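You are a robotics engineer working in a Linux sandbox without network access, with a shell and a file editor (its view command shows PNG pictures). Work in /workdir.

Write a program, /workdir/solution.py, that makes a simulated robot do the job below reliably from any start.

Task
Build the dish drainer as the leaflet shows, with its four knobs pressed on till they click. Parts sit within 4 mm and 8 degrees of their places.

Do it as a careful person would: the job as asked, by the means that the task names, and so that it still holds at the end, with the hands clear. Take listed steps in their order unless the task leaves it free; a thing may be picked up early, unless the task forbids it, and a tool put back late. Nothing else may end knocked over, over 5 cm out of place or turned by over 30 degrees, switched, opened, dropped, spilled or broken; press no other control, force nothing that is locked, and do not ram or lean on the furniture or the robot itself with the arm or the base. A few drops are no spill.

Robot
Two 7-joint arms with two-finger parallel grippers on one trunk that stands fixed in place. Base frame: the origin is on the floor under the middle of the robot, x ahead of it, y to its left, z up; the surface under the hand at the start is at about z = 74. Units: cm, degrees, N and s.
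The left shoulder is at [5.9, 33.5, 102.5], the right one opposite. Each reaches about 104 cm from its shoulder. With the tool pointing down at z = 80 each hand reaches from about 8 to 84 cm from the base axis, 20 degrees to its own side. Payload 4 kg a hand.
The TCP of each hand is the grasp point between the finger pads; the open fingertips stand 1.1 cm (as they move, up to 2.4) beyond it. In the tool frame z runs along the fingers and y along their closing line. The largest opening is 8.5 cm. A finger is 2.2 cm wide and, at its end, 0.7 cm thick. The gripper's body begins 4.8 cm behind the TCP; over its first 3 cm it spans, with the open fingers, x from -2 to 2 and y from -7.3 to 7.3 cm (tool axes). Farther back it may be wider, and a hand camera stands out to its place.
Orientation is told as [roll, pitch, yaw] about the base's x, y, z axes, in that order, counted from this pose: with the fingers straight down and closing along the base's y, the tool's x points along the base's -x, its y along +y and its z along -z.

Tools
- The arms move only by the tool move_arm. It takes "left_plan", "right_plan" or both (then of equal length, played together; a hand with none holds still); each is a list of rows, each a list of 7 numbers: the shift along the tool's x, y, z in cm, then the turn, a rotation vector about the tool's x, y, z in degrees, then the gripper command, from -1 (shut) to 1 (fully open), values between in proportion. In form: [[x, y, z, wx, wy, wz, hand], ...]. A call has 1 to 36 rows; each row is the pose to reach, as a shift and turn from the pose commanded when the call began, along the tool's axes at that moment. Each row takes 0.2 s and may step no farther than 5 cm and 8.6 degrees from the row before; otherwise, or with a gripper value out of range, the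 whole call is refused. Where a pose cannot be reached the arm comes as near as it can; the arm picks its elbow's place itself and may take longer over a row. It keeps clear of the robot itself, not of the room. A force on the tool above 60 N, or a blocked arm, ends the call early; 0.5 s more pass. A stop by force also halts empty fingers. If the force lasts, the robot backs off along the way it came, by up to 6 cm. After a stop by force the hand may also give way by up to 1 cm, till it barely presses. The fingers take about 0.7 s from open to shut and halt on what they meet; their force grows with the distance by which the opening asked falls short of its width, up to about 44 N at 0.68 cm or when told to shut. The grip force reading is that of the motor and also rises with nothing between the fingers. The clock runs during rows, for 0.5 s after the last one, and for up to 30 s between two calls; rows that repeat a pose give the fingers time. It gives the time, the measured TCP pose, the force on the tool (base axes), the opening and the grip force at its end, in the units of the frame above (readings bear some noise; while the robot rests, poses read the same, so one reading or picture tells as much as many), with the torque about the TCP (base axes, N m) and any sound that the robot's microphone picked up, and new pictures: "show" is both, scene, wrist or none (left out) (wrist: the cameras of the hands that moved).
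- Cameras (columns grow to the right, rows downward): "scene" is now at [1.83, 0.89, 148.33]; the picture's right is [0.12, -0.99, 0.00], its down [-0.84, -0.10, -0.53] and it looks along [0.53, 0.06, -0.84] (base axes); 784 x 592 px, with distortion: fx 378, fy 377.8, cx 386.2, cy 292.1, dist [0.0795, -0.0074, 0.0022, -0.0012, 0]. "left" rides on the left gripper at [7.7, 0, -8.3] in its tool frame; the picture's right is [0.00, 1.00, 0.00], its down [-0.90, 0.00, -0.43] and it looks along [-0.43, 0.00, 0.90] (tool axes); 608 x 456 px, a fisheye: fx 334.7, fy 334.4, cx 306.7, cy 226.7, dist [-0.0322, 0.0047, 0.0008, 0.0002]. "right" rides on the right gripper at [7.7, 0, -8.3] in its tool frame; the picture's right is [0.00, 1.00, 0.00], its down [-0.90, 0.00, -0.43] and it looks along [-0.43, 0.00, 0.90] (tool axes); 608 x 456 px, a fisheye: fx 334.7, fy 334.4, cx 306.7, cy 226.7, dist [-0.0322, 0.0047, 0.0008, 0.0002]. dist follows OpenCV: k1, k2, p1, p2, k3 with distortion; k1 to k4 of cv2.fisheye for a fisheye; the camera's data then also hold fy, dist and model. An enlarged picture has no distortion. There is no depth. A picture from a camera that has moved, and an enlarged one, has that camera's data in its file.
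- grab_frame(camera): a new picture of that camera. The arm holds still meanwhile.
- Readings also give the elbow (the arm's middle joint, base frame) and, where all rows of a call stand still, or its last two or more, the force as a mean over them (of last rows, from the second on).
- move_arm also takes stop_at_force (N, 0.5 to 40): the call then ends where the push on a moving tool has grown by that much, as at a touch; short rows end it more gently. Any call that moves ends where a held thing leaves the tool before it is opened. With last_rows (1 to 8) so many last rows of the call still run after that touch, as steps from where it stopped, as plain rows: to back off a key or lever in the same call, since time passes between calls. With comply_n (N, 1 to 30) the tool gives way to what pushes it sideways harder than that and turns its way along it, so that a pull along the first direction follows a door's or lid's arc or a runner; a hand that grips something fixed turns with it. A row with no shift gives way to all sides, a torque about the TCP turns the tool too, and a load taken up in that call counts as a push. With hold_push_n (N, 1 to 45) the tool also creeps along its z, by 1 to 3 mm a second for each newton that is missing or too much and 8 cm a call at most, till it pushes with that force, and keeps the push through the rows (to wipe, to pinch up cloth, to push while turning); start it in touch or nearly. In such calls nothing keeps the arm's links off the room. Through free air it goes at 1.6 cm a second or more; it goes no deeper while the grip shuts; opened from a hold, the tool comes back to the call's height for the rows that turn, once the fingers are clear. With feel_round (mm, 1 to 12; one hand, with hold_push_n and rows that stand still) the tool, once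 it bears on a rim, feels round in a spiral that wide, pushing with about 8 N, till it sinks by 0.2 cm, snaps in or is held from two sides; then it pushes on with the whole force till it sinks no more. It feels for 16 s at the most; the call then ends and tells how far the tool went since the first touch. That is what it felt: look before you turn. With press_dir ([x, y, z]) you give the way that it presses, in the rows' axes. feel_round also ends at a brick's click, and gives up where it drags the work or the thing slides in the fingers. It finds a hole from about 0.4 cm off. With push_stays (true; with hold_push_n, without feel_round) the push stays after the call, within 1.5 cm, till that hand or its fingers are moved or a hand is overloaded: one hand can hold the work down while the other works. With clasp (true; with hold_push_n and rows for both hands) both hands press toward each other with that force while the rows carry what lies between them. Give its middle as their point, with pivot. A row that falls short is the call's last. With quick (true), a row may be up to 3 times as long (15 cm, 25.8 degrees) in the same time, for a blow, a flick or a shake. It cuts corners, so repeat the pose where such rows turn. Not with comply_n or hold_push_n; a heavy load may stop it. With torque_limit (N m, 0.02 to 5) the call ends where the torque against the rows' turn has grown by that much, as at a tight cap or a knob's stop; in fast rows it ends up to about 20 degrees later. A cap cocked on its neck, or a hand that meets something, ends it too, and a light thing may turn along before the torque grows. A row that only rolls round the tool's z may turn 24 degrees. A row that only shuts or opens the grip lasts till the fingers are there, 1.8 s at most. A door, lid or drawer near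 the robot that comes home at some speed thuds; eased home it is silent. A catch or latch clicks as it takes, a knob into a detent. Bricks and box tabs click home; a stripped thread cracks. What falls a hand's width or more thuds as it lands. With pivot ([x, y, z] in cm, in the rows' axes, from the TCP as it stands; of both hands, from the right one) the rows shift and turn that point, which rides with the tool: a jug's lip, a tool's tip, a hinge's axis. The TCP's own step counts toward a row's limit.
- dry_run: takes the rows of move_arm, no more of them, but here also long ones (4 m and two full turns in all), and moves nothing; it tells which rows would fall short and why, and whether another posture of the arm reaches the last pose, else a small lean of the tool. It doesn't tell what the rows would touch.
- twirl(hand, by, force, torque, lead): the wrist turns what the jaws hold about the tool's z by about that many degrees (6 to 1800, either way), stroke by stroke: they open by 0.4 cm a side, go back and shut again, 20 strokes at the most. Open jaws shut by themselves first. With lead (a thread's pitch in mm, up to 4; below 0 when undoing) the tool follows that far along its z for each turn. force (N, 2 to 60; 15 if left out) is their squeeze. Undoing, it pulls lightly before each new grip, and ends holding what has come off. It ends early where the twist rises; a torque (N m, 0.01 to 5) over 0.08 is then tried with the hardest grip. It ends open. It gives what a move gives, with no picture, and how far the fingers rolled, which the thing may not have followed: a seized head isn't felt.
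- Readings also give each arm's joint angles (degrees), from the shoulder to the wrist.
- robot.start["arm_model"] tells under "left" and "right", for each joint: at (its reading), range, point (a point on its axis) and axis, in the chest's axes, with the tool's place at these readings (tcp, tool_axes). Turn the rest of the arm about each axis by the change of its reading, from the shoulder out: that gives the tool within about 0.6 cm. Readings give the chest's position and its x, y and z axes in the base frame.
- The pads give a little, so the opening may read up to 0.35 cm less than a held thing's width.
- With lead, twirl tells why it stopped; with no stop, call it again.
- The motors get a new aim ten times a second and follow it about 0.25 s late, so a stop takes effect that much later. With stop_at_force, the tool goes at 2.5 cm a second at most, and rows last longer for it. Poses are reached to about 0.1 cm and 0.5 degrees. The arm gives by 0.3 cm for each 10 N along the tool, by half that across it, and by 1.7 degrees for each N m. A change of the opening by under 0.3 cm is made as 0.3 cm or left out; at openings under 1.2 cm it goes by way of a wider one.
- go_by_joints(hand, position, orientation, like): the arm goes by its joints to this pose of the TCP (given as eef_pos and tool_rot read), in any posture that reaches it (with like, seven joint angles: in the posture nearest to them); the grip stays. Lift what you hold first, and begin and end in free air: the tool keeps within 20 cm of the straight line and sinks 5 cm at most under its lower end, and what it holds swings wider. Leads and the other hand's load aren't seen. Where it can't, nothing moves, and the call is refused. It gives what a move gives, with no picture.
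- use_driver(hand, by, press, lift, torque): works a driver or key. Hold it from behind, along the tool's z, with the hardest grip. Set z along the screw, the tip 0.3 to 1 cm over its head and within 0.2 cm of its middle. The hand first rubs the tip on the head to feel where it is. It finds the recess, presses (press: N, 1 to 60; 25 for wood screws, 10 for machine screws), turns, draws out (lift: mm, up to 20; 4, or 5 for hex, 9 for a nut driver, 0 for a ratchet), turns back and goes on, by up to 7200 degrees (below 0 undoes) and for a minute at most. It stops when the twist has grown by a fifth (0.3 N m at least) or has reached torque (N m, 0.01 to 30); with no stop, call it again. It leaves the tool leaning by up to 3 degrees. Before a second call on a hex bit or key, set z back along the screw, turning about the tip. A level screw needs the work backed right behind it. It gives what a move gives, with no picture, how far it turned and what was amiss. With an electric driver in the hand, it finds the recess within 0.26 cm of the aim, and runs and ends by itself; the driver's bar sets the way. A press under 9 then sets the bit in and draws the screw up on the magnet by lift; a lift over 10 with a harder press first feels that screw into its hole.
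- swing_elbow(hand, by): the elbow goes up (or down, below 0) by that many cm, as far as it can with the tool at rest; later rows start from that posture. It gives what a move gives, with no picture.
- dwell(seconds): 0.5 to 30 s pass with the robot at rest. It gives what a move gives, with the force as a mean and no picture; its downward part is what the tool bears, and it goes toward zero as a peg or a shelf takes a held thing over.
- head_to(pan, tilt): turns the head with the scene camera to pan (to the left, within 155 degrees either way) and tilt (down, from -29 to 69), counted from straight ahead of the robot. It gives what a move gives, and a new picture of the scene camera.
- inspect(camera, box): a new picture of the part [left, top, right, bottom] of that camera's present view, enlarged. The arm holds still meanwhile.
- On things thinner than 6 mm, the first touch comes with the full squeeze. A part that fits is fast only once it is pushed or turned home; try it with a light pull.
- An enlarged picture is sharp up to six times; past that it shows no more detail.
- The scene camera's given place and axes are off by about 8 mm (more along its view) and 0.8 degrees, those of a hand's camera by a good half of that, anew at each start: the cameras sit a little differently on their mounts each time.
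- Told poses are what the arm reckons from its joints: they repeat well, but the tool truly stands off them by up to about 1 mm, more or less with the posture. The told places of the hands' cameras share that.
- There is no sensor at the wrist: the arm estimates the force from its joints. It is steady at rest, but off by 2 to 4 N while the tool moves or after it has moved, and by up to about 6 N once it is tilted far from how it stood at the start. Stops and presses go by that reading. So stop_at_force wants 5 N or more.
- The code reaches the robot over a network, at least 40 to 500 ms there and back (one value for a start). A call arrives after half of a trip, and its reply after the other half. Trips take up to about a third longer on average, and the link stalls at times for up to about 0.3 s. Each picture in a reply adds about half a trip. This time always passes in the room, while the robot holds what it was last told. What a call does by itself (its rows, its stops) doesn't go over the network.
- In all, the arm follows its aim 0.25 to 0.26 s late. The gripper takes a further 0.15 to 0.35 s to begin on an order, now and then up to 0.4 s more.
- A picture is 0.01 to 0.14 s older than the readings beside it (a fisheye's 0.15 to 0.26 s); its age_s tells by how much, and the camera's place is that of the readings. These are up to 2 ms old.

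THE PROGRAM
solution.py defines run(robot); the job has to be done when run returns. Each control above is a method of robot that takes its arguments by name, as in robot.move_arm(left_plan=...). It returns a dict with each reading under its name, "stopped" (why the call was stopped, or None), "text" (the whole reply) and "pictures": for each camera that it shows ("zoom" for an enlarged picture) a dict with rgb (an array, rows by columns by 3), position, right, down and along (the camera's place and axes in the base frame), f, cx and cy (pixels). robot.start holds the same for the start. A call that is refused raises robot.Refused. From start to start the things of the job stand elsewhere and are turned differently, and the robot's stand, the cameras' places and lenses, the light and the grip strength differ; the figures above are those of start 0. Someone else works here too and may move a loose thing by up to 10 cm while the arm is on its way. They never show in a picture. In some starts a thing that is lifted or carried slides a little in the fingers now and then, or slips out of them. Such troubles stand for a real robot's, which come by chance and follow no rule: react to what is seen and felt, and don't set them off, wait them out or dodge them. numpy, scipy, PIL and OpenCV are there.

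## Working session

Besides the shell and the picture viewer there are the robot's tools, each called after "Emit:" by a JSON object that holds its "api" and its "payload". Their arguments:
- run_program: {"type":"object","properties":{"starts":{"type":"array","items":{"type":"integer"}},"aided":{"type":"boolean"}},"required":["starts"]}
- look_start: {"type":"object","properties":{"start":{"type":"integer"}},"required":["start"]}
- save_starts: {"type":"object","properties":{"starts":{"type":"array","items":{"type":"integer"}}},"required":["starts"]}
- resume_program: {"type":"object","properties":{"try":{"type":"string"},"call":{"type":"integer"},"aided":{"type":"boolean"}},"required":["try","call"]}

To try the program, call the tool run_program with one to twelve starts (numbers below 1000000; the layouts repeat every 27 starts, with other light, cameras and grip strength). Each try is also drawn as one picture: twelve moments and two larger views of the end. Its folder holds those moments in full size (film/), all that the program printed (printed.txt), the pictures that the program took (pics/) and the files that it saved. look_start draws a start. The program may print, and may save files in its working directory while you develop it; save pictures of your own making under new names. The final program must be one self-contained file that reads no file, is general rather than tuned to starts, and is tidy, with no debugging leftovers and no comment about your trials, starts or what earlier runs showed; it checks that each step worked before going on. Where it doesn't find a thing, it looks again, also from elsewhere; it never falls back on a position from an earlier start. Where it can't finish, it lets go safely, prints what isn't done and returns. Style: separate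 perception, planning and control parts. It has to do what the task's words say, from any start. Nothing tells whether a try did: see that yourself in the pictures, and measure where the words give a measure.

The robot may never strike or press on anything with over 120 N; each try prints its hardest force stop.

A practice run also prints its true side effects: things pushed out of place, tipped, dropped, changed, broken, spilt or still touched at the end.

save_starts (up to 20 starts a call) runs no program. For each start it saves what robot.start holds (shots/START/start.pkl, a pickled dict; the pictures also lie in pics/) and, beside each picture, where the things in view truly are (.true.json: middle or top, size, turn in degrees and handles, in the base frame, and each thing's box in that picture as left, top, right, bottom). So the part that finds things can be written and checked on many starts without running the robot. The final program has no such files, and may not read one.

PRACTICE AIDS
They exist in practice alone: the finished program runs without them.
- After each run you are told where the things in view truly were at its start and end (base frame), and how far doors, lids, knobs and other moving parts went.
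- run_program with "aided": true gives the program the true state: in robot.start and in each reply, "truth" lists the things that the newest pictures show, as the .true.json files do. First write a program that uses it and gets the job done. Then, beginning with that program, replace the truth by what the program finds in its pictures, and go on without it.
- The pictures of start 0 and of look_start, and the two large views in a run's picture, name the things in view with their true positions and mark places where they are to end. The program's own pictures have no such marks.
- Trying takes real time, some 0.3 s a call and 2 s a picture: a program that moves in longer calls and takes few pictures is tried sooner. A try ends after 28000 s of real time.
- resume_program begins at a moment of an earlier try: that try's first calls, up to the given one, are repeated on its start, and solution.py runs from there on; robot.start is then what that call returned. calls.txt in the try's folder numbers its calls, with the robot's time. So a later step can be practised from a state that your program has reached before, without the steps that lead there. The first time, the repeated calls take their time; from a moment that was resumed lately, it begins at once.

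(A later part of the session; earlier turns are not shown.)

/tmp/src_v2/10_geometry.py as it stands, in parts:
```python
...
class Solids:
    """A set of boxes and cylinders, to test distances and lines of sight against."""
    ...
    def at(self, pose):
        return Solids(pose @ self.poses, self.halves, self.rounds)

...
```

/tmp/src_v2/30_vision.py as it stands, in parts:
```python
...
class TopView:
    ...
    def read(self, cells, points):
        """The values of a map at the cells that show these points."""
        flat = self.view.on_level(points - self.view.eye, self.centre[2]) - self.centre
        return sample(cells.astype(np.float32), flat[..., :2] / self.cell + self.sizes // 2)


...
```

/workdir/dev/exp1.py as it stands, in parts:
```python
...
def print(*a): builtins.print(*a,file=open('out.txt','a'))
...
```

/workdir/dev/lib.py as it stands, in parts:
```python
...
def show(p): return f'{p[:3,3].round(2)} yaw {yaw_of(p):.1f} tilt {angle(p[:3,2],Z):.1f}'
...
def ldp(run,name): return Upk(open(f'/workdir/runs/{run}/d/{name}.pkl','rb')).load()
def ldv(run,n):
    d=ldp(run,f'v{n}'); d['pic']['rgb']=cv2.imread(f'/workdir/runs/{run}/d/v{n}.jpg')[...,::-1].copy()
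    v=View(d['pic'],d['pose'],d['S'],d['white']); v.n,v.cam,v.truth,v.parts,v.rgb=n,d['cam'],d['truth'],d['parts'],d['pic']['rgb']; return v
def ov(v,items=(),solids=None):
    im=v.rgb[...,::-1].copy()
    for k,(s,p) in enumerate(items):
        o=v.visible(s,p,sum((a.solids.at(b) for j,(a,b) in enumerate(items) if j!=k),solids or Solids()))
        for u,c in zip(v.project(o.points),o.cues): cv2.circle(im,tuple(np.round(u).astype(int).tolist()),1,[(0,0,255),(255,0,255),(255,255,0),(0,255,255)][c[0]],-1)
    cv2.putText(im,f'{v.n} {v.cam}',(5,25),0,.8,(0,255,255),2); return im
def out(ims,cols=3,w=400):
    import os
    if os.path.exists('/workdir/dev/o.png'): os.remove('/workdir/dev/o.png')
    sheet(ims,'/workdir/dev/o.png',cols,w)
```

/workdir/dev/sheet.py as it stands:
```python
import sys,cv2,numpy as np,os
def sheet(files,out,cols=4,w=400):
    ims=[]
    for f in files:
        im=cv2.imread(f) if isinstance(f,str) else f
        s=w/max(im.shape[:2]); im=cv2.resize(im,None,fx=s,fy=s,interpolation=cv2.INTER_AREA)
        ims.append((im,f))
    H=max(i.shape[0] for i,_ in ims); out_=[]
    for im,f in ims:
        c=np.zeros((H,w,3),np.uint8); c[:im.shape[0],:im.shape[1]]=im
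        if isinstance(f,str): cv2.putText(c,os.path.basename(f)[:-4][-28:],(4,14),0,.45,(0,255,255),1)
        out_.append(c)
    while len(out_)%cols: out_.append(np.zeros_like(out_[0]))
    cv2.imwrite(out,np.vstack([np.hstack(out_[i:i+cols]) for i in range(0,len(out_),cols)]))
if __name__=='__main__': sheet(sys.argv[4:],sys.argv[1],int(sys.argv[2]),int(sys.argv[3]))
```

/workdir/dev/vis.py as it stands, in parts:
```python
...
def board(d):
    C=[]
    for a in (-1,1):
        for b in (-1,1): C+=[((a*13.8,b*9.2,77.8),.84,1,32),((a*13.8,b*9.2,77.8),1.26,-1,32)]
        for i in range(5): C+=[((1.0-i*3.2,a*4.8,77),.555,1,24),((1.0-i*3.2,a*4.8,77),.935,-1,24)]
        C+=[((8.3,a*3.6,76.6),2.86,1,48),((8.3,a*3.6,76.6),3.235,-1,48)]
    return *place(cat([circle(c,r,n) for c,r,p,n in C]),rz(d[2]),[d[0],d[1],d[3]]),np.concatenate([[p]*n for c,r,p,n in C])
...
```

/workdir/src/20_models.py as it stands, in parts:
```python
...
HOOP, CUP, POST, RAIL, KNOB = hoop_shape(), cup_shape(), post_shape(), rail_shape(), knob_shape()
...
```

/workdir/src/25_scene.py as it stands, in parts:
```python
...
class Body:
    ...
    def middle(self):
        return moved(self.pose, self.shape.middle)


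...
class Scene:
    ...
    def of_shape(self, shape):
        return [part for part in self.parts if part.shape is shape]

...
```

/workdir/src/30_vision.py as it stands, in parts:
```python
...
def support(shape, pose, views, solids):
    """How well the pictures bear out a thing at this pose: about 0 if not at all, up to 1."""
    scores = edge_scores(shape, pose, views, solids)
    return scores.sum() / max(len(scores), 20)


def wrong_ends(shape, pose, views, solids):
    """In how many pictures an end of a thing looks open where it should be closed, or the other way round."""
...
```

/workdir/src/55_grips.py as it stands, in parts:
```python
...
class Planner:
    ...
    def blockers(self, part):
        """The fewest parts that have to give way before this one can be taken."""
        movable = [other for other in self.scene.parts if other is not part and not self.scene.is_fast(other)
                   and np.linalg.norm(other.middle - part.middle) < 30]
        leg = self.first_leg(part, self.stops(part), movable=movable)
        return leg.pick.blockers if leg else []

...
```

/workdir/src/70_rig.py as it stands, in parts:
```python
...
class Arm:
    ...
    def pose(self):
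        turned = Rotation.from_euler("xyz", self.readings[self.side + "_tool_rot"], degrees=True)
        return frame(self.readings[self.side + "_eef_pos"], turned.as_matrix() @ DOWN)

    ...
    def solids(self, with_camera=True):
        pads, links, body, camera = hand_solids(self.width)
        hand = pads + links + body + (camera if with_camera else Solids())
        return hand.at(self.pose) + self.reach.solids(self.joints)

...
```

Emit:
{"api": "run_program", "payload": {"starts": [45,48,60,67,68,1,8,25,9,26], "aided": true}}

```text
start 45: the program ran to its end; ended at 720 s after 530 calls; force stops 0; side effects: none; picture: runs/018_start45/film.png
truly, at the start (base frame, cm): drip board middle [47.8, -1.5, 75.9], turned -92.0 degrees; plate hoop middle [35.3, 40.2, 79.3], turned -85.0 degrees; plate hoop middle [35.8, 35.7, 79.3], turned -85.0 degrees; plate hoop middle [36.2, 31.2, 79.3], turned -85.0 degrees; plate hoop middle [36.6, 26.7, 79.3], turned -85.0 degrees; plate hoop middle [37.0, 22.3, 79.3], turned -85.0 degrees; cutlery cup middle [52.6, 41.0, 79.4], turned 22.0 degrees; cutlery cup middle [28.5, 5.5, 78.2], turned -129.0 degrees; corner post middle [34.4, -23.6, 80.2], turned -88.0 degrees; corner post middle [41.4, -23.3, 80.2], turned -88.0 degrees; corner post middle [48.4, -23.0, 80.2], turned -88.0 degrees; corner post middle [55.4, -22.7, 80.2], turned -88.0 degrees; side rail middle [45.4, -35.6, 76.5], turned 2.0 degrees; side rail middle [45.7, -41.4, 76.5], turned 2.0 degrees; post knob middle [26.9, -19.3, 75.1], turned -128.0 degrees; post knob middle [28.1, -11.2, 74.9], turned 42.0 degrees
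truly, at the end (base frame, cm): drip board middle [47.8, -1.5, 75.9], turned -92.0 degrees; plate hoop middle [48.3, 10.3, 79.7], turned -92.0 degrees; plate hoop middle [48.2, 7.1, 79.7], turned -92.0 degrees; plate hoop middle [48.0, 3.9, 79.7], turned -92.0 degrees; plate hoop middle [47.9, 0.6, 79.7], turned -92.0 degrees; plate hoop middle [47.7, -2.5, 79.7], turned -92.0 degrees; cutlery cup middle [44.0, -9.7, 79.8], turned -14.0 degrees; cutlery cup middle [51.1, -9.9, 79.8], turned -169.0 degrees; corner post middle [39.1, 12.6, 80.6], turned -76.0 degrees; corner post middle [57.5, 12.0, 80.6], turned -48.0 degrees; corner post middle [38.1, -15.0, 80.6], turned -62.0 degrees; corner post middle [56.5, -15.6, 80.6], turned -92.0 degrees; side rail middle [57.0, -1.8, 83.9], turned 88.0 degrees; side rail middle [38.6, -1.1, 83.9], turned 88.0 degrees; post knob middle [26.9, -19.3, 75.1], turned -128.0 degrees; post knob middle [57.5, 11.9, 85.3], turned 88.0 degrees
Stopped because a knob lies where no hand can take it. Not done: 2 x knob.
calls 530 secs 1128

start 48: the program ran to its end; ended at 944 s after 710 calls; force stops 0; side effects: none; picture: runs/018_start48/film.png
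truly, at the start (base frame, cm): drip board middle [55.7, 4.6, 75.9], turned -87.0 degrees; plate hoop middle [47.4, 44.9, 79.3], turned -94.0 degrees; plate hoop middle [47.2, 40.5, 79.3], turned -94.0 degrees; plate hoop middle [46.9, 36.0, 79.3], turned -94.0 degrees; plate hoop middle [46.6, 31.5, 79.3], turned -94.0 degrees; plate hoop middle [46.3, 27.0, 79.3], turned -94.0 degrees; cutlery cup middle [64.8, 50.1, 78.8], turned -8.0 degrees; cutlery cup middle [37.7, 17.2, 78.2], turned 98.0 degrees; corner post middle [44.4, -18.5, 80.2], turned -90.0 degrees; corner post middle [51.4, -18.5, 80.2], turned -90.0 degrees; corner post middle [58.4, -18.5, 80.2], turned -90.0 degrees; corner post middle [65.4, -18.5, 80.2], turned -90.0 degrees; side rail middle [54.9, -31.0, 76.5], turned 0.0 degrees; side rail middle [54.9, -36.8, 76.5], turned 0.0 degrees; post knob middle [67.7, -13.6, 75.1], turned 169.0 degrees; post knob middle [62.0, -16.9, 76.1], turned -88.0 degrees
truly, at the end (base frame, cm): drip board middle [55.7, 4.6, 75.9], turned -87.0 degrees; plate hoop middle [55.1, 16.3, 79.7], turned -87.0 degrees; plate hoop middle [55.3, 13.1, 79.7], turned -87.0 degrees; plate hoop middle [55.5, 9.9, 79.7], turned -87.0 degrees; plate hoop middle [55.6, 6.8, 79.7], turned -87.0 degrees; plate hoop middle [55.8, 3.6, 79.7], turned -87.0 degrees; cutlery cup middle [52.5, -3.9, 79.8], turned -76.0 degrees; cutlery cup middle [59.6, -3.6, 79.8], turned 109.0 degrees; corner post middle [64.2, 18.8, 80.6], turned -57.0 degrees; corner post middle [45.8, 17.9, 80.6], turned -59.0 degrees; corner post middle [47.2, -9.6, 80.6], turned -73.0 degrees; corner post middle [65.5, -8.8, 80.6], turned -87.0 degrees; side rail middle [64.9, 5.0, 83.9], turned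 -87.0 degrees; side rail middle [46.5, 4.2, 83.9], turned 93.0 degrees; post knob middle [65.5, -8.8, 85.3], turned 142.0 degrees; post knob middle [64.2, 18.7, 85.3], turned -95.0 degrees
The drainer is built, and its four knobs have clicked.
calls 710 secs 1526

start 60: the program ran to its end; ended at 693 s after 569 calls; force stops 0; side effects: none; picture: runs/018_start60/film.png
truly, at the start (base frame, cm): drip board middle [61.3, 8.5, 75.9], turned -88.0 degrees; plate hoop middle [51.9, 49.4, 79.3], turned -86.0 degrees; plate hoop middle [52.2, 44.9, 79.3], turned -86.0 degrees; plate hoop middle [52.5, 40.5, 79.3], turned -86.0 degrees; plate hoop middle [52.8, 36.0, 79.3], turned -86.0 degrees; plate hoop middle [53.1, 31.5, 79.3], turned -86.0 degrees; cutlery cup middle [70.3, 52.4, 79.4], turned 100.0 degrees; cutlery cup middle [66.3, 30.2, 79.4], turned 74.0 degrees; corner post middle [49.0, -13.4, 80.2], turned -90.0 degrees; corner post middle [56.0, -13.4, 80.2], turned -90.0 degrees; corner post middle [63.0, -13.3, 80.2], turned -90.0 degrees; corner post middle [70.0, -13.3, 80.2], turned -90.0 degrees; side rail middle [59.6, -25.8, 76.5], turned 0.0 degrees; side rail middle [59.7, -31.6, 76.5], turned 0.0 degrees; post knob middle [44.5, -1.6, 74.9], turned -39.0 degrees; post knob middle [46.0, 6.8, 74.9], turned -115.0 degrees
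truly, at the end (base frame, cm): drip board middle [61.3, 8.5, 75.9], turned -88.0 degrees; plate hoop middle [61.0, 20.3, 79.7], turned -88.0 degrees; plate hoop middle [61.1, 17.2, 79.7], turned -88.0 degrees; plate hoop middle [61.2, 13.9, 79.7], turned -88.0 degrees; plate hoop middle [61.3, 10.7, 79.7], turned -88.0 degrees; plate hoop middle [61.3, 7.5, 79.7], turned -88.0 degrees; cutlery cup middle [58.0, 0.1, 79.8], turned 41.0 degrees; cutlery cup middle [65.2, 0.3, 79.8], turned 55.0 degrees; corner post middle [70.1, 22.6, 80.6], turned -43.0 degrees; corner post middle [51.8, 22.1, 80.6], turned -74.0 degrees; corner post middle [52.5, -5.5, 80.6], turned -74.0 degrees; corner post middle [70.9, -5.0, 80.6], turned -88.0 degrees; side rail middle [70.4, 8.8, 83.9], turned -88.0 degrees; side rail middle [52.1, 8.4, 83.9], turned 91.0 degrees; post knob middle [70.1, 22.6, 85.3], turned 9.0 degrees; post knob middle [51.8, 22.1, 85.3], turned -4.0 degrees
The drainer is built, and its four knobs have clicked.
calls 569 secs 1111

start 67: the program ran to its end; ended at 950 s after 706 calls; force stops 0; side effects: none; picture: runs/018_start67/film.png
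truly, at the start (base frame, cm): drip board middle [41.1, -2.0, 75.9], turned -86.0 degrees; plate hoop middle [31.9, 38.0, 79.3], turned -91.0 degrees; plate hoop middle [31.8, 33.5, 79.3], turned -91.0 degrees; plate hoop middle [31.7, 29.0, 79.3], turned -91.0 degrees; plate hoop middle [31.6, 24.5, 79.3], turned -91.0 degrees; plate hoop middle [31.5, 20.0, 79.3], turned -91.0 degrees; cutlery cup middle [36.7, 48.2, 78.2], turned 46.0 degrees; cutlery cup middle [47.1, 27.5, 79.4], turned 131.0 degrees; corner post middle [29.4, -23.5, 80.2], turned -90.0 degrees; corner post middle [36.4, -23.5, 80.2], turned -90.0 degrees; corner post middle [43.4, -23.5, 80.2], turned -90.0 degrees; corner post middle [50.4, -23.5, 80.2], turned -90.0 degrees; side rail middle [39.9, -36.0, 76.5], turned 0.0 degrees; side rail middle [39.9, -41.8, 76.5], turned 0.0 degrees; post knob middle [20.7, -19.6, 74.9], turned -178.0 degrees; post knob middle [26.2, -15.2, 74.9], turned -36.0 degrees
truly, at the end (base frame, cm): drip board middle [41.1, -2.0, 75.9], turned -86.0 degrees; plate hoop middle [40.6, 6.6, 79.7], turned -87.0 degrees; plate hoop middle [40.4, 9.8, 79.7], turned 93.0 degrees; plate hoop middle [40.7, 3.5, 79.7], turned -86.0 degrees; plate hoop middle [41.0, 0.2, 79.7], turned -86.0 degrees; plate hoop middle [41.3, -3.0, 79.7], turned -86.0 degrees; cutlery cup middle [38.1, -10.4, 79.8], turned 4.0 degrees; cutlery cup middle [45.3, -10.0, 79.8], turned 102.0 degrees; corner post middle [31.0, 11.2, 80.6], turned -85.0 degrees; corner post middle [32.9, -16.3, 80.6], turned -88.0 degrees; corner post middle [51.2, -15.1, 80.6], turned -100.0 degrees; corner post middle [49.4, 12.4, 80.6], turned -71.0 degrees; side rail middle [50.3, -1.4, 83.9], turned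 93.0 degrees; side rail middle [32.0, -2.5, 83.9], turned 94.0 degrees; post knob middle [49.4, 12.4, 85.3], turned -122.0 degrees; post knob middle [32.9, -16.3, 85.3], turned -55.0 degrees
The drainer is built, and its four knobs have clicked.
calls 706 secs 1513

start 68: the program ran to its end; ended at 902 s after 685 calls; force stops 0; side effects: none; picture: runs/018_start68/film.png
truly, at the start (base frame, cm): drip board middle [52.9, 10.2, 75.9], turned -87.0 degrees; plate hoop middle [39.4, 51.3, 79.3], turned -89.0 degrees; plate hoop middle [39.5, 46.8, 79.3], turned -89.0 degrees; plate hoop middle [39.6, 42.3, 79.3], turned -89.0 degrees; plate hoop middle [39.8, 37.8, 79.3], turned -89.0 degrees; plate hoop middle [39.9, 33.3, 79.3], turned -89.0 degrees; cutlery cup middle [57.0, 45.8, 79.4], turned -107.0 degrees; cutlery cup middle [32.7, 57.7, 78.2], turned 52.0 degrees; corner post middle [39.4, -13.5, 80.2], turned -90.0 degrees; corner post middle [46.4, -13.5, 80.2], turned -90.0 degrees; corner post middle [53.4, -13.5, 80.2], turned -90.0 degrees; corner post middle [60.4, -13.5, 80.2], turned -90.0 degrees; side rail middle [49.9, -26.0, 76.5], turned 0.0 degrees; side rail middle [49.9, -31.8, 76.5], turned 0.0 degrees; post knob middle [30.3, 4.1, 74.9], turned 129.0 degrees; post knob middle [55.0, -37.4, 74.9], turned -170.0 degrees
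truly, at the end (base frame, cm): drip board middle [52.9, 10.2, 75.9], turned -87.0 degrees; plate hoop middle [52.3, 21.9, 79.7], turned -87.0 degrees; plate hoop middle [52.5, 18.7, 79.7], turned -87.0 degrees; plate hoop middle [52.6, 15.5, 79.7], turned -87.0 degrees; plate hoop middle [52.8, 12.4, 79.7], turned -87.0 degrees; plate hoop middle [52.9, 9.1, 79.7], turned -87.0 degrees; cutlery cup middle [57.0, 2.0, 79.8], turned -149.0 degrees; cutlery cup middle [49.7, 1.6, 79.8], turned -2.0 degrees; corner post middle [44.4, -4.1, 80.6], turned -86.0 degrees; corner post middle [43.0, 23.5, 80.6], turned -71.0 degrees; corner post middle [61.3, 24.4, 80.6], turned -73.0 degrees; corner post middle [62.7, -3.2, 80.6], turned -88.0 degrees; side rail middle [62.1, 10.6, 83.9], turned -87.0 degrees; side rail middle [43.7, 9.7, 83.9], turned 93.0 degrees; post knob middle [61.4, 24.4, 85.3], turned -180.0 degrees; post knob middle [62.7, -3.2, 85.3], turned 147.0 degrees
The drainer is built, and its four knobs have clicked.
calls 685 secs 1407

start 1: the program ran to its end; ended at 934 s after 661 calls; force stops 0; side effects: none; picture: runs/018_start1/film.png
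truly, at the start (base frame, cm): drip board middle [41.4, 9.0, 75.9], turned -90.0 degrees; plate hoop middle [30.9, 50.8, 79.3], turned -87.0 degrees; plate hoop middle [31.1, 46.3, 79.3], turned -87.0 degrees; plate hoop middle [31.3, 41.8, 79.3], turned -87.0 degrees; plate hoop middle [31.6, 37.3, 79.3], turned -87.0 degrees; plate hoop middle [31.8, 32.8, 79.3], turned -87.0 degrees; cutlery cup middle [49.8, 51.3, 79.4], turned -129.0 degrees; cutlery cup middle [44.4, 31.6, 79.4], turned 153.0 degrees; corner post middle [29.4, -13.5, 80.2], turned -90.0 degrees; corner post middle [36.4, -13.5, 80.2], turned -90.0 degrees; corner post middle [43.4, -13.5, 80.2], turned -90.0 degrees; corner post middle [50.4, -13.5, 80.2], turned -90.0 degrees; side rail middle [39.9, -26.0, 76.5], turned 0.0 degrees; side rail middle [39.9, -31.8, 76.5], turned 0.0 degrees; post knob middle [29.3, -8.3, 75.1], turned -36.0 degrees; post knob middle [19.9, -4.2, 74.9], turned 24.0 degrees
truly, at the end (base frame, cm): drip board middle [41.4, 9.0, 75.9], turned -90.0 degrees; plate hoop middle [41.4, 11.2, 79.7], turned -90.0 degrees; plate hoop middle [41.4, 20.8, 79.7], turned -90.0 degrees; plate hoop middle [41.4, 17.6, 79.7], turned -90.0 degrees; plate hoop middle [41.4, 14.4, 79.7], turned -90.0 degrees; plate hoop middle [41.3, 8.0, 79.7], turned -90.0 degrees; cutlery cup middle [37.8, 0.7, 79.8], turned -174.0 degrees; cutlery cup middle [45.1, 0.7, 79.8], turned 124.0 degrees; corner post middle [32.2, -4.8, 80.6], turned -89.0 degrees; corner post middle [32.2, 22.8, 80.6], turned -76.0 degrees; corner post middle [50.6, -4.8, 80.6], turned -91.0 degrees; corner post middle [50.6, 22.8, 80.6], turned -60.0 degrees; side rail middle [50.5, 9.0, 83.9], turned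 -90.0 degrees; side rail middle [32.1, 9.0, 83.9], turned 90.0 degrees; post knob middle [32.2, -4.9, 85.3], turned 154.0 degrees; post knob middle [50.6, 22.8, 85.3], turned 89.0 degrees
The drainer is built, and its four knobs have clicked.
calls 661 secs 1382

start 8: the program ran to its end; ended at 1252 s after 716 calls; force stops 0; side effects: none; picture: runs/018_start8/film.png
truly, at the start (base frame, cm): drip board middle [44.6, 4.0, 75.9], turned -91.0 degrees; plate hoop middle [35.5, 44.2, 79.3], turned -92.0 degrees; plate hoop middle [35.4, 39.7, 79.3], turned -92.0 degrees; plate hoop middle [35.2, 35.3, 79.3], turned -92.0 degrees; plate hoop middle [35.1, 30.8, 79.3], turned -92.0 degrees; plate hoop middle [35.0, 26.3, 79.3], turned -92.0 degrees; cutlery cup middle [36.1, 52.7, 78.2], turned 100.0 degrees; cutlery cup middle [50.6, 34.6, 79.4], turned -7.0 degrees; corner post middle [34.4, -18.5, 80.2], turned -90.0 degrees; corner post middle [41.4, -18.5, 80.2], turned -90.0 degrees; corner post middle [48.4, -18.5, 80.2], turned -90.0 degrees; corner post middle [55.4, -18.5, 80.2], turned -90.0 degrees; side rail middle [44.9, -31.0, 76.5], turned 0.0 degrees; side rail middle [44.9, -36.8, 76.5], turned 0.0 degrees; post knob middle [24.0, -23.2, 74.9], turned -77.0 degrees; post knob middle [25.0, -18.9, 74.9], turned -28.0 degrees
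truly, at the end (base frame, cm): drip board middle [44.6, 4.0, 75.9], turned -91.0 degrees; plate hoop middle [44.9, 15.8, 79.7], turned -91.0 degrees; plate hoop middle [44.8, 12.7, 79.7], turned -91.0 degrees; plate hoop middle [44.7, 9.4, 79.7], turned -91.0 degrees; plate hoop middle [44.6, 6.2, 79.7], turned -91.0 degrees; plate hoop middle [44.5, 3.0, 79.7], turned -91.0 degrees; cutlery cup middle [40.8, -4.2, 79.8], turned 48.0 degrees; cutlery cup middle [48.0, -4.4, 79.8], turned -46.0 degrees; corner post middle [35.6, 18.0, 80.6], turned -76.0 degrees; corner post middle [35.1, -9.6, 80.6], turned -77.0 degrees; corner post middle [54.0, 17.6, 80.6], turned -60.0 degrees; corner post middle [53.5, -9.9, 80.6], turned -77.0 degrees; side rail middle [53.7, 3.9, 83.9], turned 89.0 degrees; side rail middle [35.3, 4.3, 83.9], turned 89.0 degrees; post knob middle [35.1, -9.6, 85.3], turned -51.0 degrees; post knob middle [35.6, 18.0, 85.3], turned 14.0 degrees
The drainer is built, and its four knobs have clicked.
calls 716 secs 1689

start 25: the program ran to its end; ended at 1176 s after 721 calls; force stops 0; side effects: none; picture: runs/018_start25/film.png
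truly, at the start (base frame, cm): drip board middle [41.7, 8.8, 75.9], turned -98.0 degrees; plate hoop middle [31.7, 50.6, 79.3], turned -87.0 degrees; plate hoop middle [31.9, 46.1, 79.3], turned -87.0 degrees; plate hoop middle [32.1, 41.6, 79.3], turned -87.0 degrees; plate hoop middle [32.3, 37.1, 79.3], turned -87.0 degrees; plate hoop middle [32.5, 32.6, 79.3], turned -87.0 degrees; cutlery cup middle [49.0, 58.0, 78.8], turned 37.0 degrees; cutlery cup middle [32.3, 57.4, 78.8], turned -50.0 degrees; corner post middle [29.6, -13.5, 80.2], turned -91.0 degrees; corner post middle [36.6, -13.5, 80.2], turned -91.0 degrees; corner post middle [43.6, -13.6, 80.2], turned -91.0 degrees; corner post middle [50.6, -13.7, 80.2], turned -91.0 degrees; side rail middle [39.9, -26.1, 76.5], turned -1.0 degrees; side rail middle [39.9, -31.9, 76.5], turned -1.0 degrees; post knob middle [32.5, -20.1, 76.1], turned -105.0 degrees; post knob middle [21.6, -9.5, 75.1], turned -134.0 degrees
truly, at the end (base frame, cm): drip board middle [41.7, 8.8, 75.9], turned -98.0 degrees; plate hoop middle [42.0, 10.9, 79.7], turned -97.0 degrees; plate hoop middle [42.8, 17.3, 79.7], turned -98.0 degrees; plate hoop middle [43.3, 20.4, 79.7], turned -98.0 degrees; plate hoop middle [42.4, 14.1, 79.7], turned -98.0 degrees; plate hoop middle [41.6, 7.7, 79.7], turned -98.0 degrees; cutlery cup middle [37.0, 1.0, 79.8], turned -49.0 degrees; cutlery cup middle [44.1, 0.0, 79.8], turned -152.0 degrees; corner post middle [30.7, -3.7, 80.6], turned -83.0 degrees; corner post middle [34.4, 23.7, 80.6], turned -83.0 degrees; corner post middle [49.0, -6.1, 80.6], turned -83.0 degrees; corner post middle [52.7, 21.2, 80.6], turned -68.0 degrees; side rail middle [50.7, 7.5, 83.9], turned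 -98.0 degrees; side rail middle [32.5, 10.1, 83.9], turned 82.0 degrees; post knob middle [34.4, 23.7, 85.3], turned -73.0 degrees; post knob middle [30.7, -3.7, 85.3], turned -147.0 degrees
The drainer is built, and its four knobs have clicked.
calls 721 secs 1749

start 9: the program ran to its end; ended at 774 s after 595 calls; force stops 0; side effects: none; picture: runs/018_start9/film.png
truly, at the start (base frame, cm): drip board middle [54.5, -1.5, 75.9], turned -90.0 degrees; plate hoop middle [46.1, 38.2, 79.3], turned -87.0 degrees; plate hoop middle [46.3, 33.7, 79.3], turned -87.0 degrees; plate hoop middle [46.5, 29.2, 79.3], turned -87.0 degrees; plate hoop middle [46.7, 24.7, 79.3], turned -87.0 degrees; plate hoop middle [47.0, 20.2, 79.3], turned -87.0 degrees; cutlery cup middle [65.4, 38.9, 79.4], turned 79.0 degrees; cutlery cup middle [62.7, 19.7, 79.4], turned -19.0 degrees; corner post middle [44.4, -23.5, 80.2], turned -90.0 degrees; corner post middle [51.4, -23.5, 80.2], turned -90.0 degrees; corner post middle [58.4, -23.5, 80.2], turned -90.0 degrees; corner post middle [65.4, -23.5, 80.2], turned -90.0 degrees; side rail middle [54.9, -36.0, 76.5], turned 0.0 degrees; side rail middle [54.9, -41.8, 76.5], turned 0.0 degrees; post knob middle [40.3, -6.8, 74.9], turned 60.0 degrees; post knob middle [47.7, -22.2, 76.1], turned -9.0 degrees
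truly, at the end (base frame, cm): drip board middle [54.5, -1.5, 75.9], turned -90.0 degrees; plate hoop middle [54.4, 10.3, 79.7], turned -90.0 degrees; plate hoop middle [54.5, 7.1, 79.7], turned -90.0 degrees; plate hoop middle [54.5, 3.9, 79.7], turned -90.0 degrees; plate hoop middle [54.5, 0.7, 79.7], turned -90.0 degrees; plate hoop middle [54.5, -2.5, 79.7], turned -89.0 degrees; cutlery cup middle [50.9, -9.7, 79.8], turned 38.0 degrees; cutlery cup middle [58.1, -9.7, 79.8], turned -49.0 degrees; corner post middle [63.6, 12.4, 80.6], turned -59.0 degrees; corner post middle [45.2, 12.3, 80.6], turned -61.0 degrees; corner post middle [45.3, -15.3, 80.6], turned -76.0 degrees; corner post middle [63.7, -15.2, 80.6], turned -76.0 degrees; side rail middle [63.6, -1.4, 83.9], turned 90.0 degrees; side rail middle [45.2, -1.4, 83.9], turned 90.0 degrees; post knob middle [45.3, -15.3, 85.3], turned -45.0 degrees; post knob middle [63.6, 12.3, 85.3], turned -22.0 degrees
The drainer is built, and its four knobs have clicked.
calls 595 secs 1219

start 26: the program ran to its end; ended at 860 s after 599 calls; force stops 0; side effects: none; picture: runs/018_start26/film.png
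truly, at the start (base frame, cm): drip board middle [39.2, -1.2, 75.9], turned -88.0 degrees; plate hoop middle [33.7, 37.7, 79.3], turned -90.0 degrees; plate hoop middle [33.6, 33.2, 79.3], turned -90.0 degrees; plate hoop middle [33.6, 28.7, 79.3], turned -90.0 degrees; plate hoop middle [33.6, 24.2, 79.3], turned -90.0 degrees; plate hoop middle [33.6, 19.7, 79.3], turned -90.0 degrees; cutlery cup middle [46.3, 38.2, 79.4], turned 38.0 degrees; cutlery cup middle [53.5, 22.2, 79.4], turned -96.0 degrees; corner post middle [29.4, -23.5, 80.2], turned -90.0 degrees; corner post middle [36.4, -23.5, 80.2], turned -90.0 degrees; corner post middle [43.4, -23.5, 80.2], turned -90.0 degrees; corner post middle [50.4, -23.5, 80.2], turned -90.0 degrees; side rail middle [39.9, -36.0, 76.5], turned 0.0 degrees; side rail middle [39.9, -41.8, 76.5], turned 0.0 degrees; post knob middle [55.6, -24.4, 76.1], turned 43.0 degrees; post knob middle [20.1, -33.5, 74.9], turned 108.0 degrees
truly, at the end (base frame, cm): drip board middle [39.2, -1.2, 75.9], turned -88.0 degrees; plate hoop middle [38.9, 10.6, 79.7], turned -88.0 degrees; plate hoop middle [38.9, 7.4, 79.7], turned -88.0 degrees; plate hoop middle [39.0, 4.1, 79.7], turned -88.0 degrees; plate hoop middle [39.2, 0.9, 79.7], turned -88.0 degrees; plate hoop middle [39.2, -2.2, 79.7], turned -88.0 degrees; cutlery cup middle [35.8, -9.7, 79.8], turned 14.0 degrees; cutlery cup middle [43.0, -9.4, 79.8], turned -124.0 degrees; corner post middle [29.6, 12.3, 80.6], turned -87.0 degrees; corner post middle [30.3, -15.3, 80.6], turned -88.0 degrees; corner post middle [48.7, -14.8, 80.6], turned -89.0 degrees; corner post middle [48.0, 12.8, 80.6], turned -57.0 degrees; side rail middle [48.4, -0.9, 83.9], turned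 92.0 degrees; side rail middle [29.9, -1.5, 83.9], turned 92.0 degrees; post knob middle [48.0, 12.8, 85.3], turned 78.0 degrees; post knob middle [30.3, -15.4, 85.3], turned 124.0 degrees
The drainer is built, and its four knobs have clicked.
calls 599 secs 1304
```

```bash
cd /workdir; cat > dev/odd.sh <<'E'
#!/bin/bash
# odd.sh run: unusual events only
awk -v a=${2:-0} -v b=${3:-99999} '$1>=a && $1<=b' runs/$1/out.txt | grep -E '!!|confirm = False|insert = False|gone|d0\.0 cost|find |give_up|press_home|make_room|free |Trace|Error|leant|fall short|out of reach|blocked' | sed -E 's/ +/ /g; s/tilt 0\.[0-9] //' | cut -c1-${W:-170}
E
chmod +x dev/odd.sh; for s in 45 48 60 67 68; do echo == $s; dev/odd.sh 018_start$s; done
```

```text
== 45
 528 1097 make_room
 530 1117 free knob [ 26.95 -19.32 75.11] tilt 90.0 [err [ 0.05 -0.02 0.01] t90]
 530 1128 free !! Stuck a knob lies where no hand can take it
== 48
 254 529 carry Leg(knob [ 67.75 -13.71 75.07] tilt 90.0 [err [ 0.05 -0.11 -0.03] t86] right grip 29 tilt 0/0 -> [ 64.43 -23.43 76.26] d0.0 cost 9.0)
 264 546 confirm = False knob [ 67.8 -13.71 75.08] tilt 90.0 [err [ 0.1 -0.11 -0.02] t86] knob [-0. 0.12 -0.01 -0.02 0. -0.01] sup 0.37 seen 0.9
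 265 547 carry !! Mishap the knob is not where it was
 274 582 carry Leg(knob [ 67.76 -13.83 75.08] tilt 90.0 [err [ 0.06 -0.23 -0.02] t86] right grip 28 tilt 0/0 -> [ 64.43 -24.7 76.26] d0.0 cost 9.1)
 284 600 confirm = False knob [ 67.8 -13.8 75.07] tilt 90.1 [err [ 0.1 -0.2 -0.03] t86] knob [ 0. 0.07 -0.02 0.01 -0. -0.04] sup 0.23 seen 1.0
 285 601 carry !! Mishap the knob is not where it was
 298 643 carry Leg(knob [ 67.8 -13.74 75.08] tilt 90.0 [err [ 0.1 -0.14 -0.02] t86] right grip 29 tilt 0/0 -> [ 64.43 -23.43 76.26] d0.0 cost 9.0)
 367 790 confirm = False post [ 51.3 -18.48 80.18] [err [-0.1 0.02 -0.02] t0] placed post [-0.09 -0.19 0.02 -0.09 -0.08 -0. ] sup 0.30 seen 1.6
 367 790 carry !! Mishap the post is not where it was
 593 1281 confirm = False knob [ 72.85 -23.79 74.89] [err [ 8.95 0.11 -1.41] t86] knob [ 0.11 0.15 -0.01 0. -0. 0. ] sup 0.10 seen 1.4
 594 1282 carry !! Mishap the knob is not where it was
 602 1307 examine = gone
 606 1316 find knob [ 72.85 -23.79 74.89]
 647 1402 carry Leg(knob [ 63.86 -24.02 76.26] tilt 90.0 [err [-0.04 -0.12 -0.04] t86] right grip 5 tilt 45/45 -> [ 66.8 -27.07 75.18] d0.0 cost 15.7)
== 60
== 67
 134 265 find hoop [40.85 3.42 80.81]
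 168 338 find hoop [40.67 6.57 80.88]
 610 1308 carry Leg(knob [ 26.28 -15.19 74.93] tilt 180.0 [err [0.08 0.01 0.03] t180] right grip 19 tilt 35/55 -> [ 34.41 -32.71 76.31] d0.0 cost 25.6)
 639 1381 carry Leg(knob [ 33.87 -32.13 76.31] tilt 90.0 [err [-0.03 0.07 0.01] t86] left grip 5 tilt 45/45 -> [ 39.77 -29.07 75.23] d0.0 cost 15.6)
== 68
 408 833 find rail [ 48.58 -22.77 77. ]
 543 1102 carry !! Mishap the fingers met something on their way
 591 1219 carry Leg(knob [55.3 -6.57 74.89] tilt 180.0 [err [ -7.4 -3.37 -10.41] t0] right grip 19 tilt 35/55 -> [ 52.74 -31.97 76.27] d0.0 cost 25.8)
 620 1288 carry Leg(knob [ 52.67 -31.14 76.27] tilt 90.0 [err [-10.03 -27.94 -9.03] t0] left grip 4 tilt 55/35 -> [ 49.74 -19.07 75.19] d0.0 cost 15.1)
```

```bash
cd /workdir; awk '$1>=436' runs/018_start45/out.txt | grep -v locate | cut -c1-200 | tail -22; cat > /tmp/a.py <<'E'
exec(open('/workdir/dev/lib.py').read())
r='018_start45'; j=ldp(r,'s528'); sc=j.scene
for k in sc.of_shape(KNOB): print(show(k.pose),k.pose[:3,2],k.place in sc.seats,k.examined)
print(show(sc.board.pose),[show(t.pose) for t in sc.trays])
k=[k for k in sc.of_shape(KNOB) if abs(k.middle[0]-27)<1][0]
t=time.time(); print([(b.shape.name,b.middle) for b in j.planner.blockers(k)],time.time()-t)
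E
OMP_NUM_THREADS=1 python /tmp/a.py; ls runs/018_start45/d/s* | tail -20 | tr '\n' ' '
```

```text
 466   960   carry Leg(knob [ 28.11 -11.17  74.91] tilt 0.0 [err [0.01 0.03 0.01] t0] left grip 0 tilt 0/0 -> [57.48 11.96 84.41] d1.2 cost 4.8)
 472   972    confirm = True knob [ 28.11 -11.21  74.9 ] tilt 0.0 [err [ 0.01 -0.01  0.  ] t0] knob [ 0.   -0.04 -0.01  0.01 -0.04 -0.  ] sup 0.86 seen 1.3
 476   978    confirm = True knob [ 28.09 -11.18  74.88] tilt 0.1 [err [-0.01  0.02 -0.02] t0] knob [-0.01  0.03 -0.02  0.01 -0.02 -0.  ] sup 0.80 seen 0.7
 478   983    take = width 2.16
 483   995    measure_in_hand = knob [57.52 11.92 87.5 ] tilt 0.7 [err [ 0.02  0.02 -0.  ] t1] knob [-0.03  0.03 -0.01 -0.01  0.67  0.  ] sup 0.85 seen 1.2 | board [-0.   -0.04 -0.    0.    0.    0.05
 486  1003       > move_arm {'hold_push_n': 12} [57.68, 11.84, 87.18] [2.1, 0.8, 11.2] []
 487  1006       > move_arm {'hold_push_n': 30} [57.91, 11.74, 86.96] [1.6, 0.1, 25.2] ['heard: snap']
 487  1006    insert = True off [ 0.07 -0.05  0.1 ] click True
 491  1013    confirm = True knob [57.48 11.96 85.31] tilt 0.0 [err [-0.02  0.06  0.01] t0] placed knob [-0.35  0.19  0.09  0.41  0.17  0.01] sup 0.96 seen 1.2
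 497  1022   carry Leg(knob [ 48.65 -29.16  76.11] tilt 0.0 [err [21.75 -9.86  1.01] t90] right grip 0 tilt 0/0 -> [39.09 12.62 84.41] d1.2 cost 4.9)
 503  1032    confirm = True knob [ 48.68 -29.16  76.09] tilt 0.1 [err [21.78 -9.86  0.99] t90] knob [ 0.03 -0.   -0.02  0.02 -0.05  0.  ] sup 0.90 seen 1.6
 507  1038    confirm = True knob [ 48.68 -29.13  76.08] tilt 0.1 [err [21.78 -9.83  0.98] t90] knob [-0.    0.04 -0.02  0.03 -0.02  0.  ] sup 0.60 seen 0.8
 509  1042    take = width 2.16
 514  1052    measure_in_hand = knob [39.06 12.63 87.73] tilt 0.9 [err [-18.44   0.73   2.43] t0] knob [-0.01 -0.02 -0.03 -0.01 -0.95 -0.  ] sup 0.82 seen 1.0 | board [-0.07  0.02  0.    0.    0.   -0
 517  1061       > move_arm {'hold_push_n': 12} [39.14, 12.79, 87.18] [0.9, -1.6, 12.1] []
 518  1064       > move_arm {'hold_push_n': 30} [39.26, 12.94, 86.92] [0.3, -1.7, 25.3] ['heard: snap']
 518  1064    insert = True off [0.04 0.   0.13] click True
 522  1073    confirm = True knob [39.09 12.62 85.31] tilt 0.0 [err [-18.41   0.72   0.01] t0] placed knob [-0.15 -0.3   0.13 -0.29  0.09 -0.  ] sup 0.97 seen 1.0
 528  1097   make_room
 530  1117   free knob [ 26.95 -19.32  75.11] tilt 90.0 [err [ 0.05 -0.02  0.01] t90]
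 530  1128   free !! Stuck a knob lies where no hand can take it
 530  1128  END
[ 26.23 -18.78  75.11] yaw -126.9 tilt 90.0 [ 0.8 -0.6  0. ] False True
[57.48 11.96 84.41] yaw -92.1 tilt 0.0 [0. 0. 1.] True True
[39.09 12.62 84.41] yaw -92.1 tilt 0.0 [0. 0. 1.] True True
[ 27.59 -19.76  75.11] yaw -126.8 tilt 90.0 [-0.8    0.599 -0.   ] False True
[47.79 -1.5  74.01] yaw -92.1 tilt 0.0 ['[42.09 31.74 74.01] yaw 5.4 tilt 0.0', '[ 45.06 -31.68  74.01] yaw 2.4 tilt 0.0']
[('knob', array([ 26.871, -19.217,  75.107]))] 6.563741207122803
runs/018_start45/d/s200.pkl runs/018_start45/d/s230.pkl runs/018_start45/d/s257.pkl runs/018_start45/d/s258.pkl runs/018_start45/d/s278.pkl runs/018_start45/d/s298.pkl runs/018_start45/d/s325.pkl runs/018_start45/d/s352.pkl runs/018_start45/d/s358.pkl runs/018_start45/d/s379.pkl runs/018_start45/d/s404.pkl runs/018_start45/d/s421.pkl runs/018_start45/d/s434.pkl runs/018_start45/d/s447.pkl runs/018_start45/d/s462.pkl runs/018_start45/d/s491.pkl runs/018_start45/d/s522.pkl runs/018_start45/d/s528.pkl runs/018_start45/d/s70.pkl runs/018_start45/d/s92.pkl 
```

```bash
cd /workdir; grep -A10 take_stock runs/018_start45/out.txt | cut -c1-150;  awk '$1>=404 && $1<=462' runs/018_start45/out.txt | grep -E "examine|sight" | cut -c1-200;  cat > /tmp/a.py <<'E'
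exec(open('/workdir/dev/lib.py').read())
r='018_start45'
v=[ldv(r,n) for n in range(56,71) if __import__('os').path.exists(f'/workdir/runs/{r}/d/v{n}.jpg')]
j=ldp(r,'s70')
out([ov(x,[(KNOB,k.pose) for k in j.scene.of_shape(KNOB)]) for x in v[-6:-2]]+[ov(v[1],[(KNOB,k.pose) for k in j.scene.of_shape(KNOB)])],3,400)
E
python /tmp/a.py
```

```text
  70   133  take_stock = board [47.79 -1.51 76.05] tilt 0.0 [err [-0.01 -0.01  0.15] t0]
   leaflet [75.03 -3.66 86.98] tilt 0.0
   hoop tray [42.09 31.74 75.21] tilt 0.0
   post tray [ 45.06 -31.68  75.36] tilt 0.0
   cup [52.92 41.28 78.91] tilt 0.5 [err [ 0.32  0.28 -0.49] t0]
   cup [28.57  5.54 77.83] tilt 0.7 [err [ 0.07  0.04 -0.37] t0]
   knob [ 27.02 -19.38  74.7 ] tilt 8.1 [err [ 0.12 -0.08 -0.4 ] t90]
   knob [ 28.16 -11.2   74.69] tilt 1.3 [err [ 0.06  0.   -0.21] t0]
   knob [ 48.45 -28.98  76.42] tilt 90.0 [err [21.55 -9.68  1.32] t90]
   knob [ 26.85 -19.32  75.11] tilt 103.6 [err [-0.05 -0.02  0.01] t90] bare 317
  73   139   carry Leg(hoop [36.97 22.21 79.23] tilt 0.0 [err [-0.03 -0.09 -0.07] t0] placed left grip 0 tilt 0/0 -> [47.76 -2.51 75.61] d1.4 cost 4.6
 410   831   examine knob [ 27.02 -19.38  74.7 ] tilt 8.1 [err [ 0.12 -0.08 -0.4 ] t90]
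 410   831    sight knob [ 27.02 -19.38  74.7 ] knob [ 27.02 -19.38  74.7 ] tilt 8.1 [err [ 0.12 -0.08 -0.4 ] t90]
 421   859    sight = S([ 26.23 -18.78  75.11] up [ 0.99 -0.15  0.  ] sup 0.86 ev 77 seen 1.8)
 421   859   examine = knob [ 26.95 -19.32  75.11] tilt 90.0 [err [ 0.05 -0.02  0.01] t90]
 425   868   examine knob [ 28.16 -11.2   74.69] tilt 1.3 [err [ 0.06  0.   -0.21] t0]
 425   868    sight knob [ 28.16 -11.2   74.69] knob [ 28.16 -11.2   74.69] tilt 1.3 [err [ 0.06  0.   -0.21] t0]
 434   890    sight = S([ 28.11 -11.17  74.01] up [ 0. -0.  1.] sup 0.40 ev 49 seen 2.3)
 434   890   examine = knob [ 28.11 -11.17  74.91] tilt 0.0 [err [0.01 0.03 0.01] t0]
 440   901   examine knob [ 48.45 -28.98  76.42] tilt 90.0 [err [21.55 -9.68  1.32] t90]
 440   901    sight knob [ 48.45 -28.98  76.42] knob [ 48.45 -28.98  76.42] tilt 90.0 [err [21.55 -9.68  1.32] t90]
 447   914    sight = S([ 48.65 -29.16  75.21] up [-0.  0.  1.] sup 0.89 ev 73 seen 1.7)
 447   914   examine = knob [ 48.65 -29.16  76.11] tilt 0.0 [err [21.75 -9.86  1.01] t90]
 451   922   examine knob [ 26.85 -19.32  75.11] tilt 103.6 [err [-0.05 -0.02  0.01] t90]
 451   922    sight knob [ 26.85 -19.32  75.11] knob [ 26.85 -19.32  75.11] tilt 103.6 [err [-0.05 -0.02  0.01] t90]
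 462   951    sight = S([ 27.59 -19.76  75.11] up [ 0.99  0.11 -0.  ] sup 0.84 ev 71 seen 1.4)
 462   951   examine = knob [ 26.87 -19.22  75.11] tilt 90.0 [err [-0.03  0.08  0.01] t90]
```

View /workdir/dev/o.png

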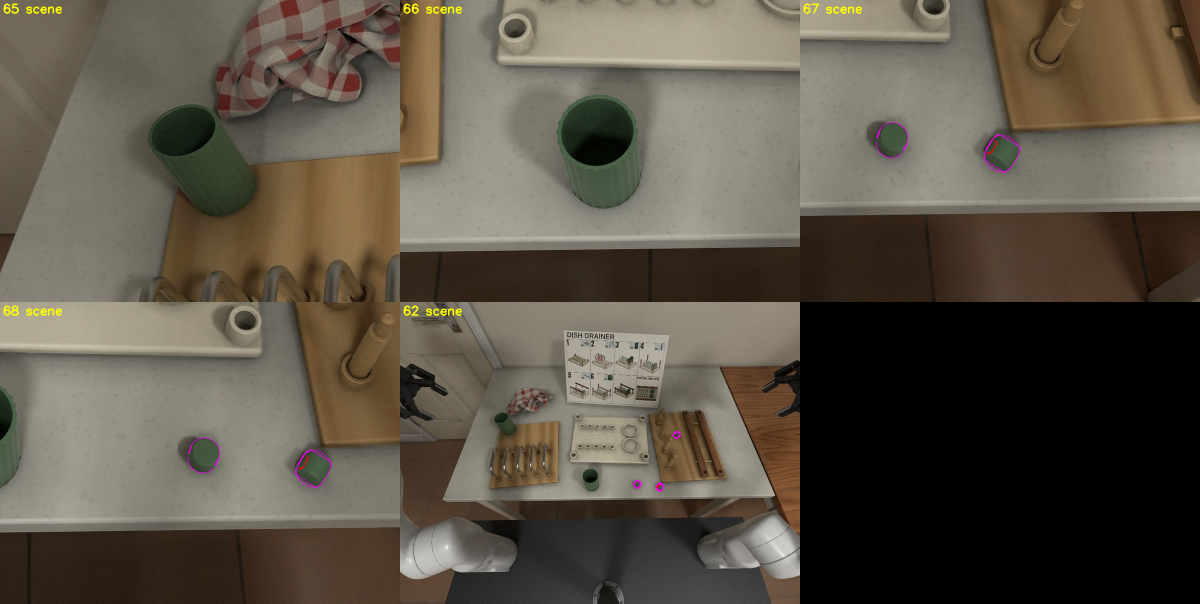

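```bash
cd /workdir; cat > /tmp/a.py <<'E'
exec(open('/workdir/dev/lib.py').read())
import os
def vs(r,a,b): return [ldv(r,n) for n in range(a,b+1) if os.path.exists(f'/workdir/runs/{r}/d/v{n}.jpg')]
ims=[]
for r,s,a,b,p,sh in (('018_start45',434,426,434,(28.1,-11.2),KNOB),('018_start48',254,262,264,(67.8,-13.7),KNOB),('018_start48',274,282,284,(67.8,-13.7),KNOB),('018_start48',None,366,367,(51.3,-18.5),POST)):
    for v in vs(r,a,b):
        parts=v.parts if not s or r[-1]=='8' else [(k.shape,k.pose) for k in ldp(r,f's{s}').scene.parts]
        k=min([q for q in parts if q[0] is sh],key=lambda q:np.linalg.norm(q[1][:2,3]-p))
        S=sum((a.solids.at(b) for a,b in parts if b is not k[1]),Solids())
        print(r,v.n,support(sh,k[1],[v],S),wrong_ends(sh,k[1],[v],S)); ims.append(ov(v,[k],S))
out(ims,5,300)
E
python /tmp/a.py
```

```text
018_start45 428 0.794837480432939 0.0
018_start45 429 0.6706211801505483 1.0
018_start45 434 0.8354692690177555 0.0
018_start48 263 0.2754511010690728 1.0
018_start48 264 0.0 0.0
018_start48 283 0.3832850889252243 1.0
018_start48 284 0.0 0.0
018_start48 366 0.20817329211910016 0.0
018_start48 367 0.34453028083899284 0.0
```

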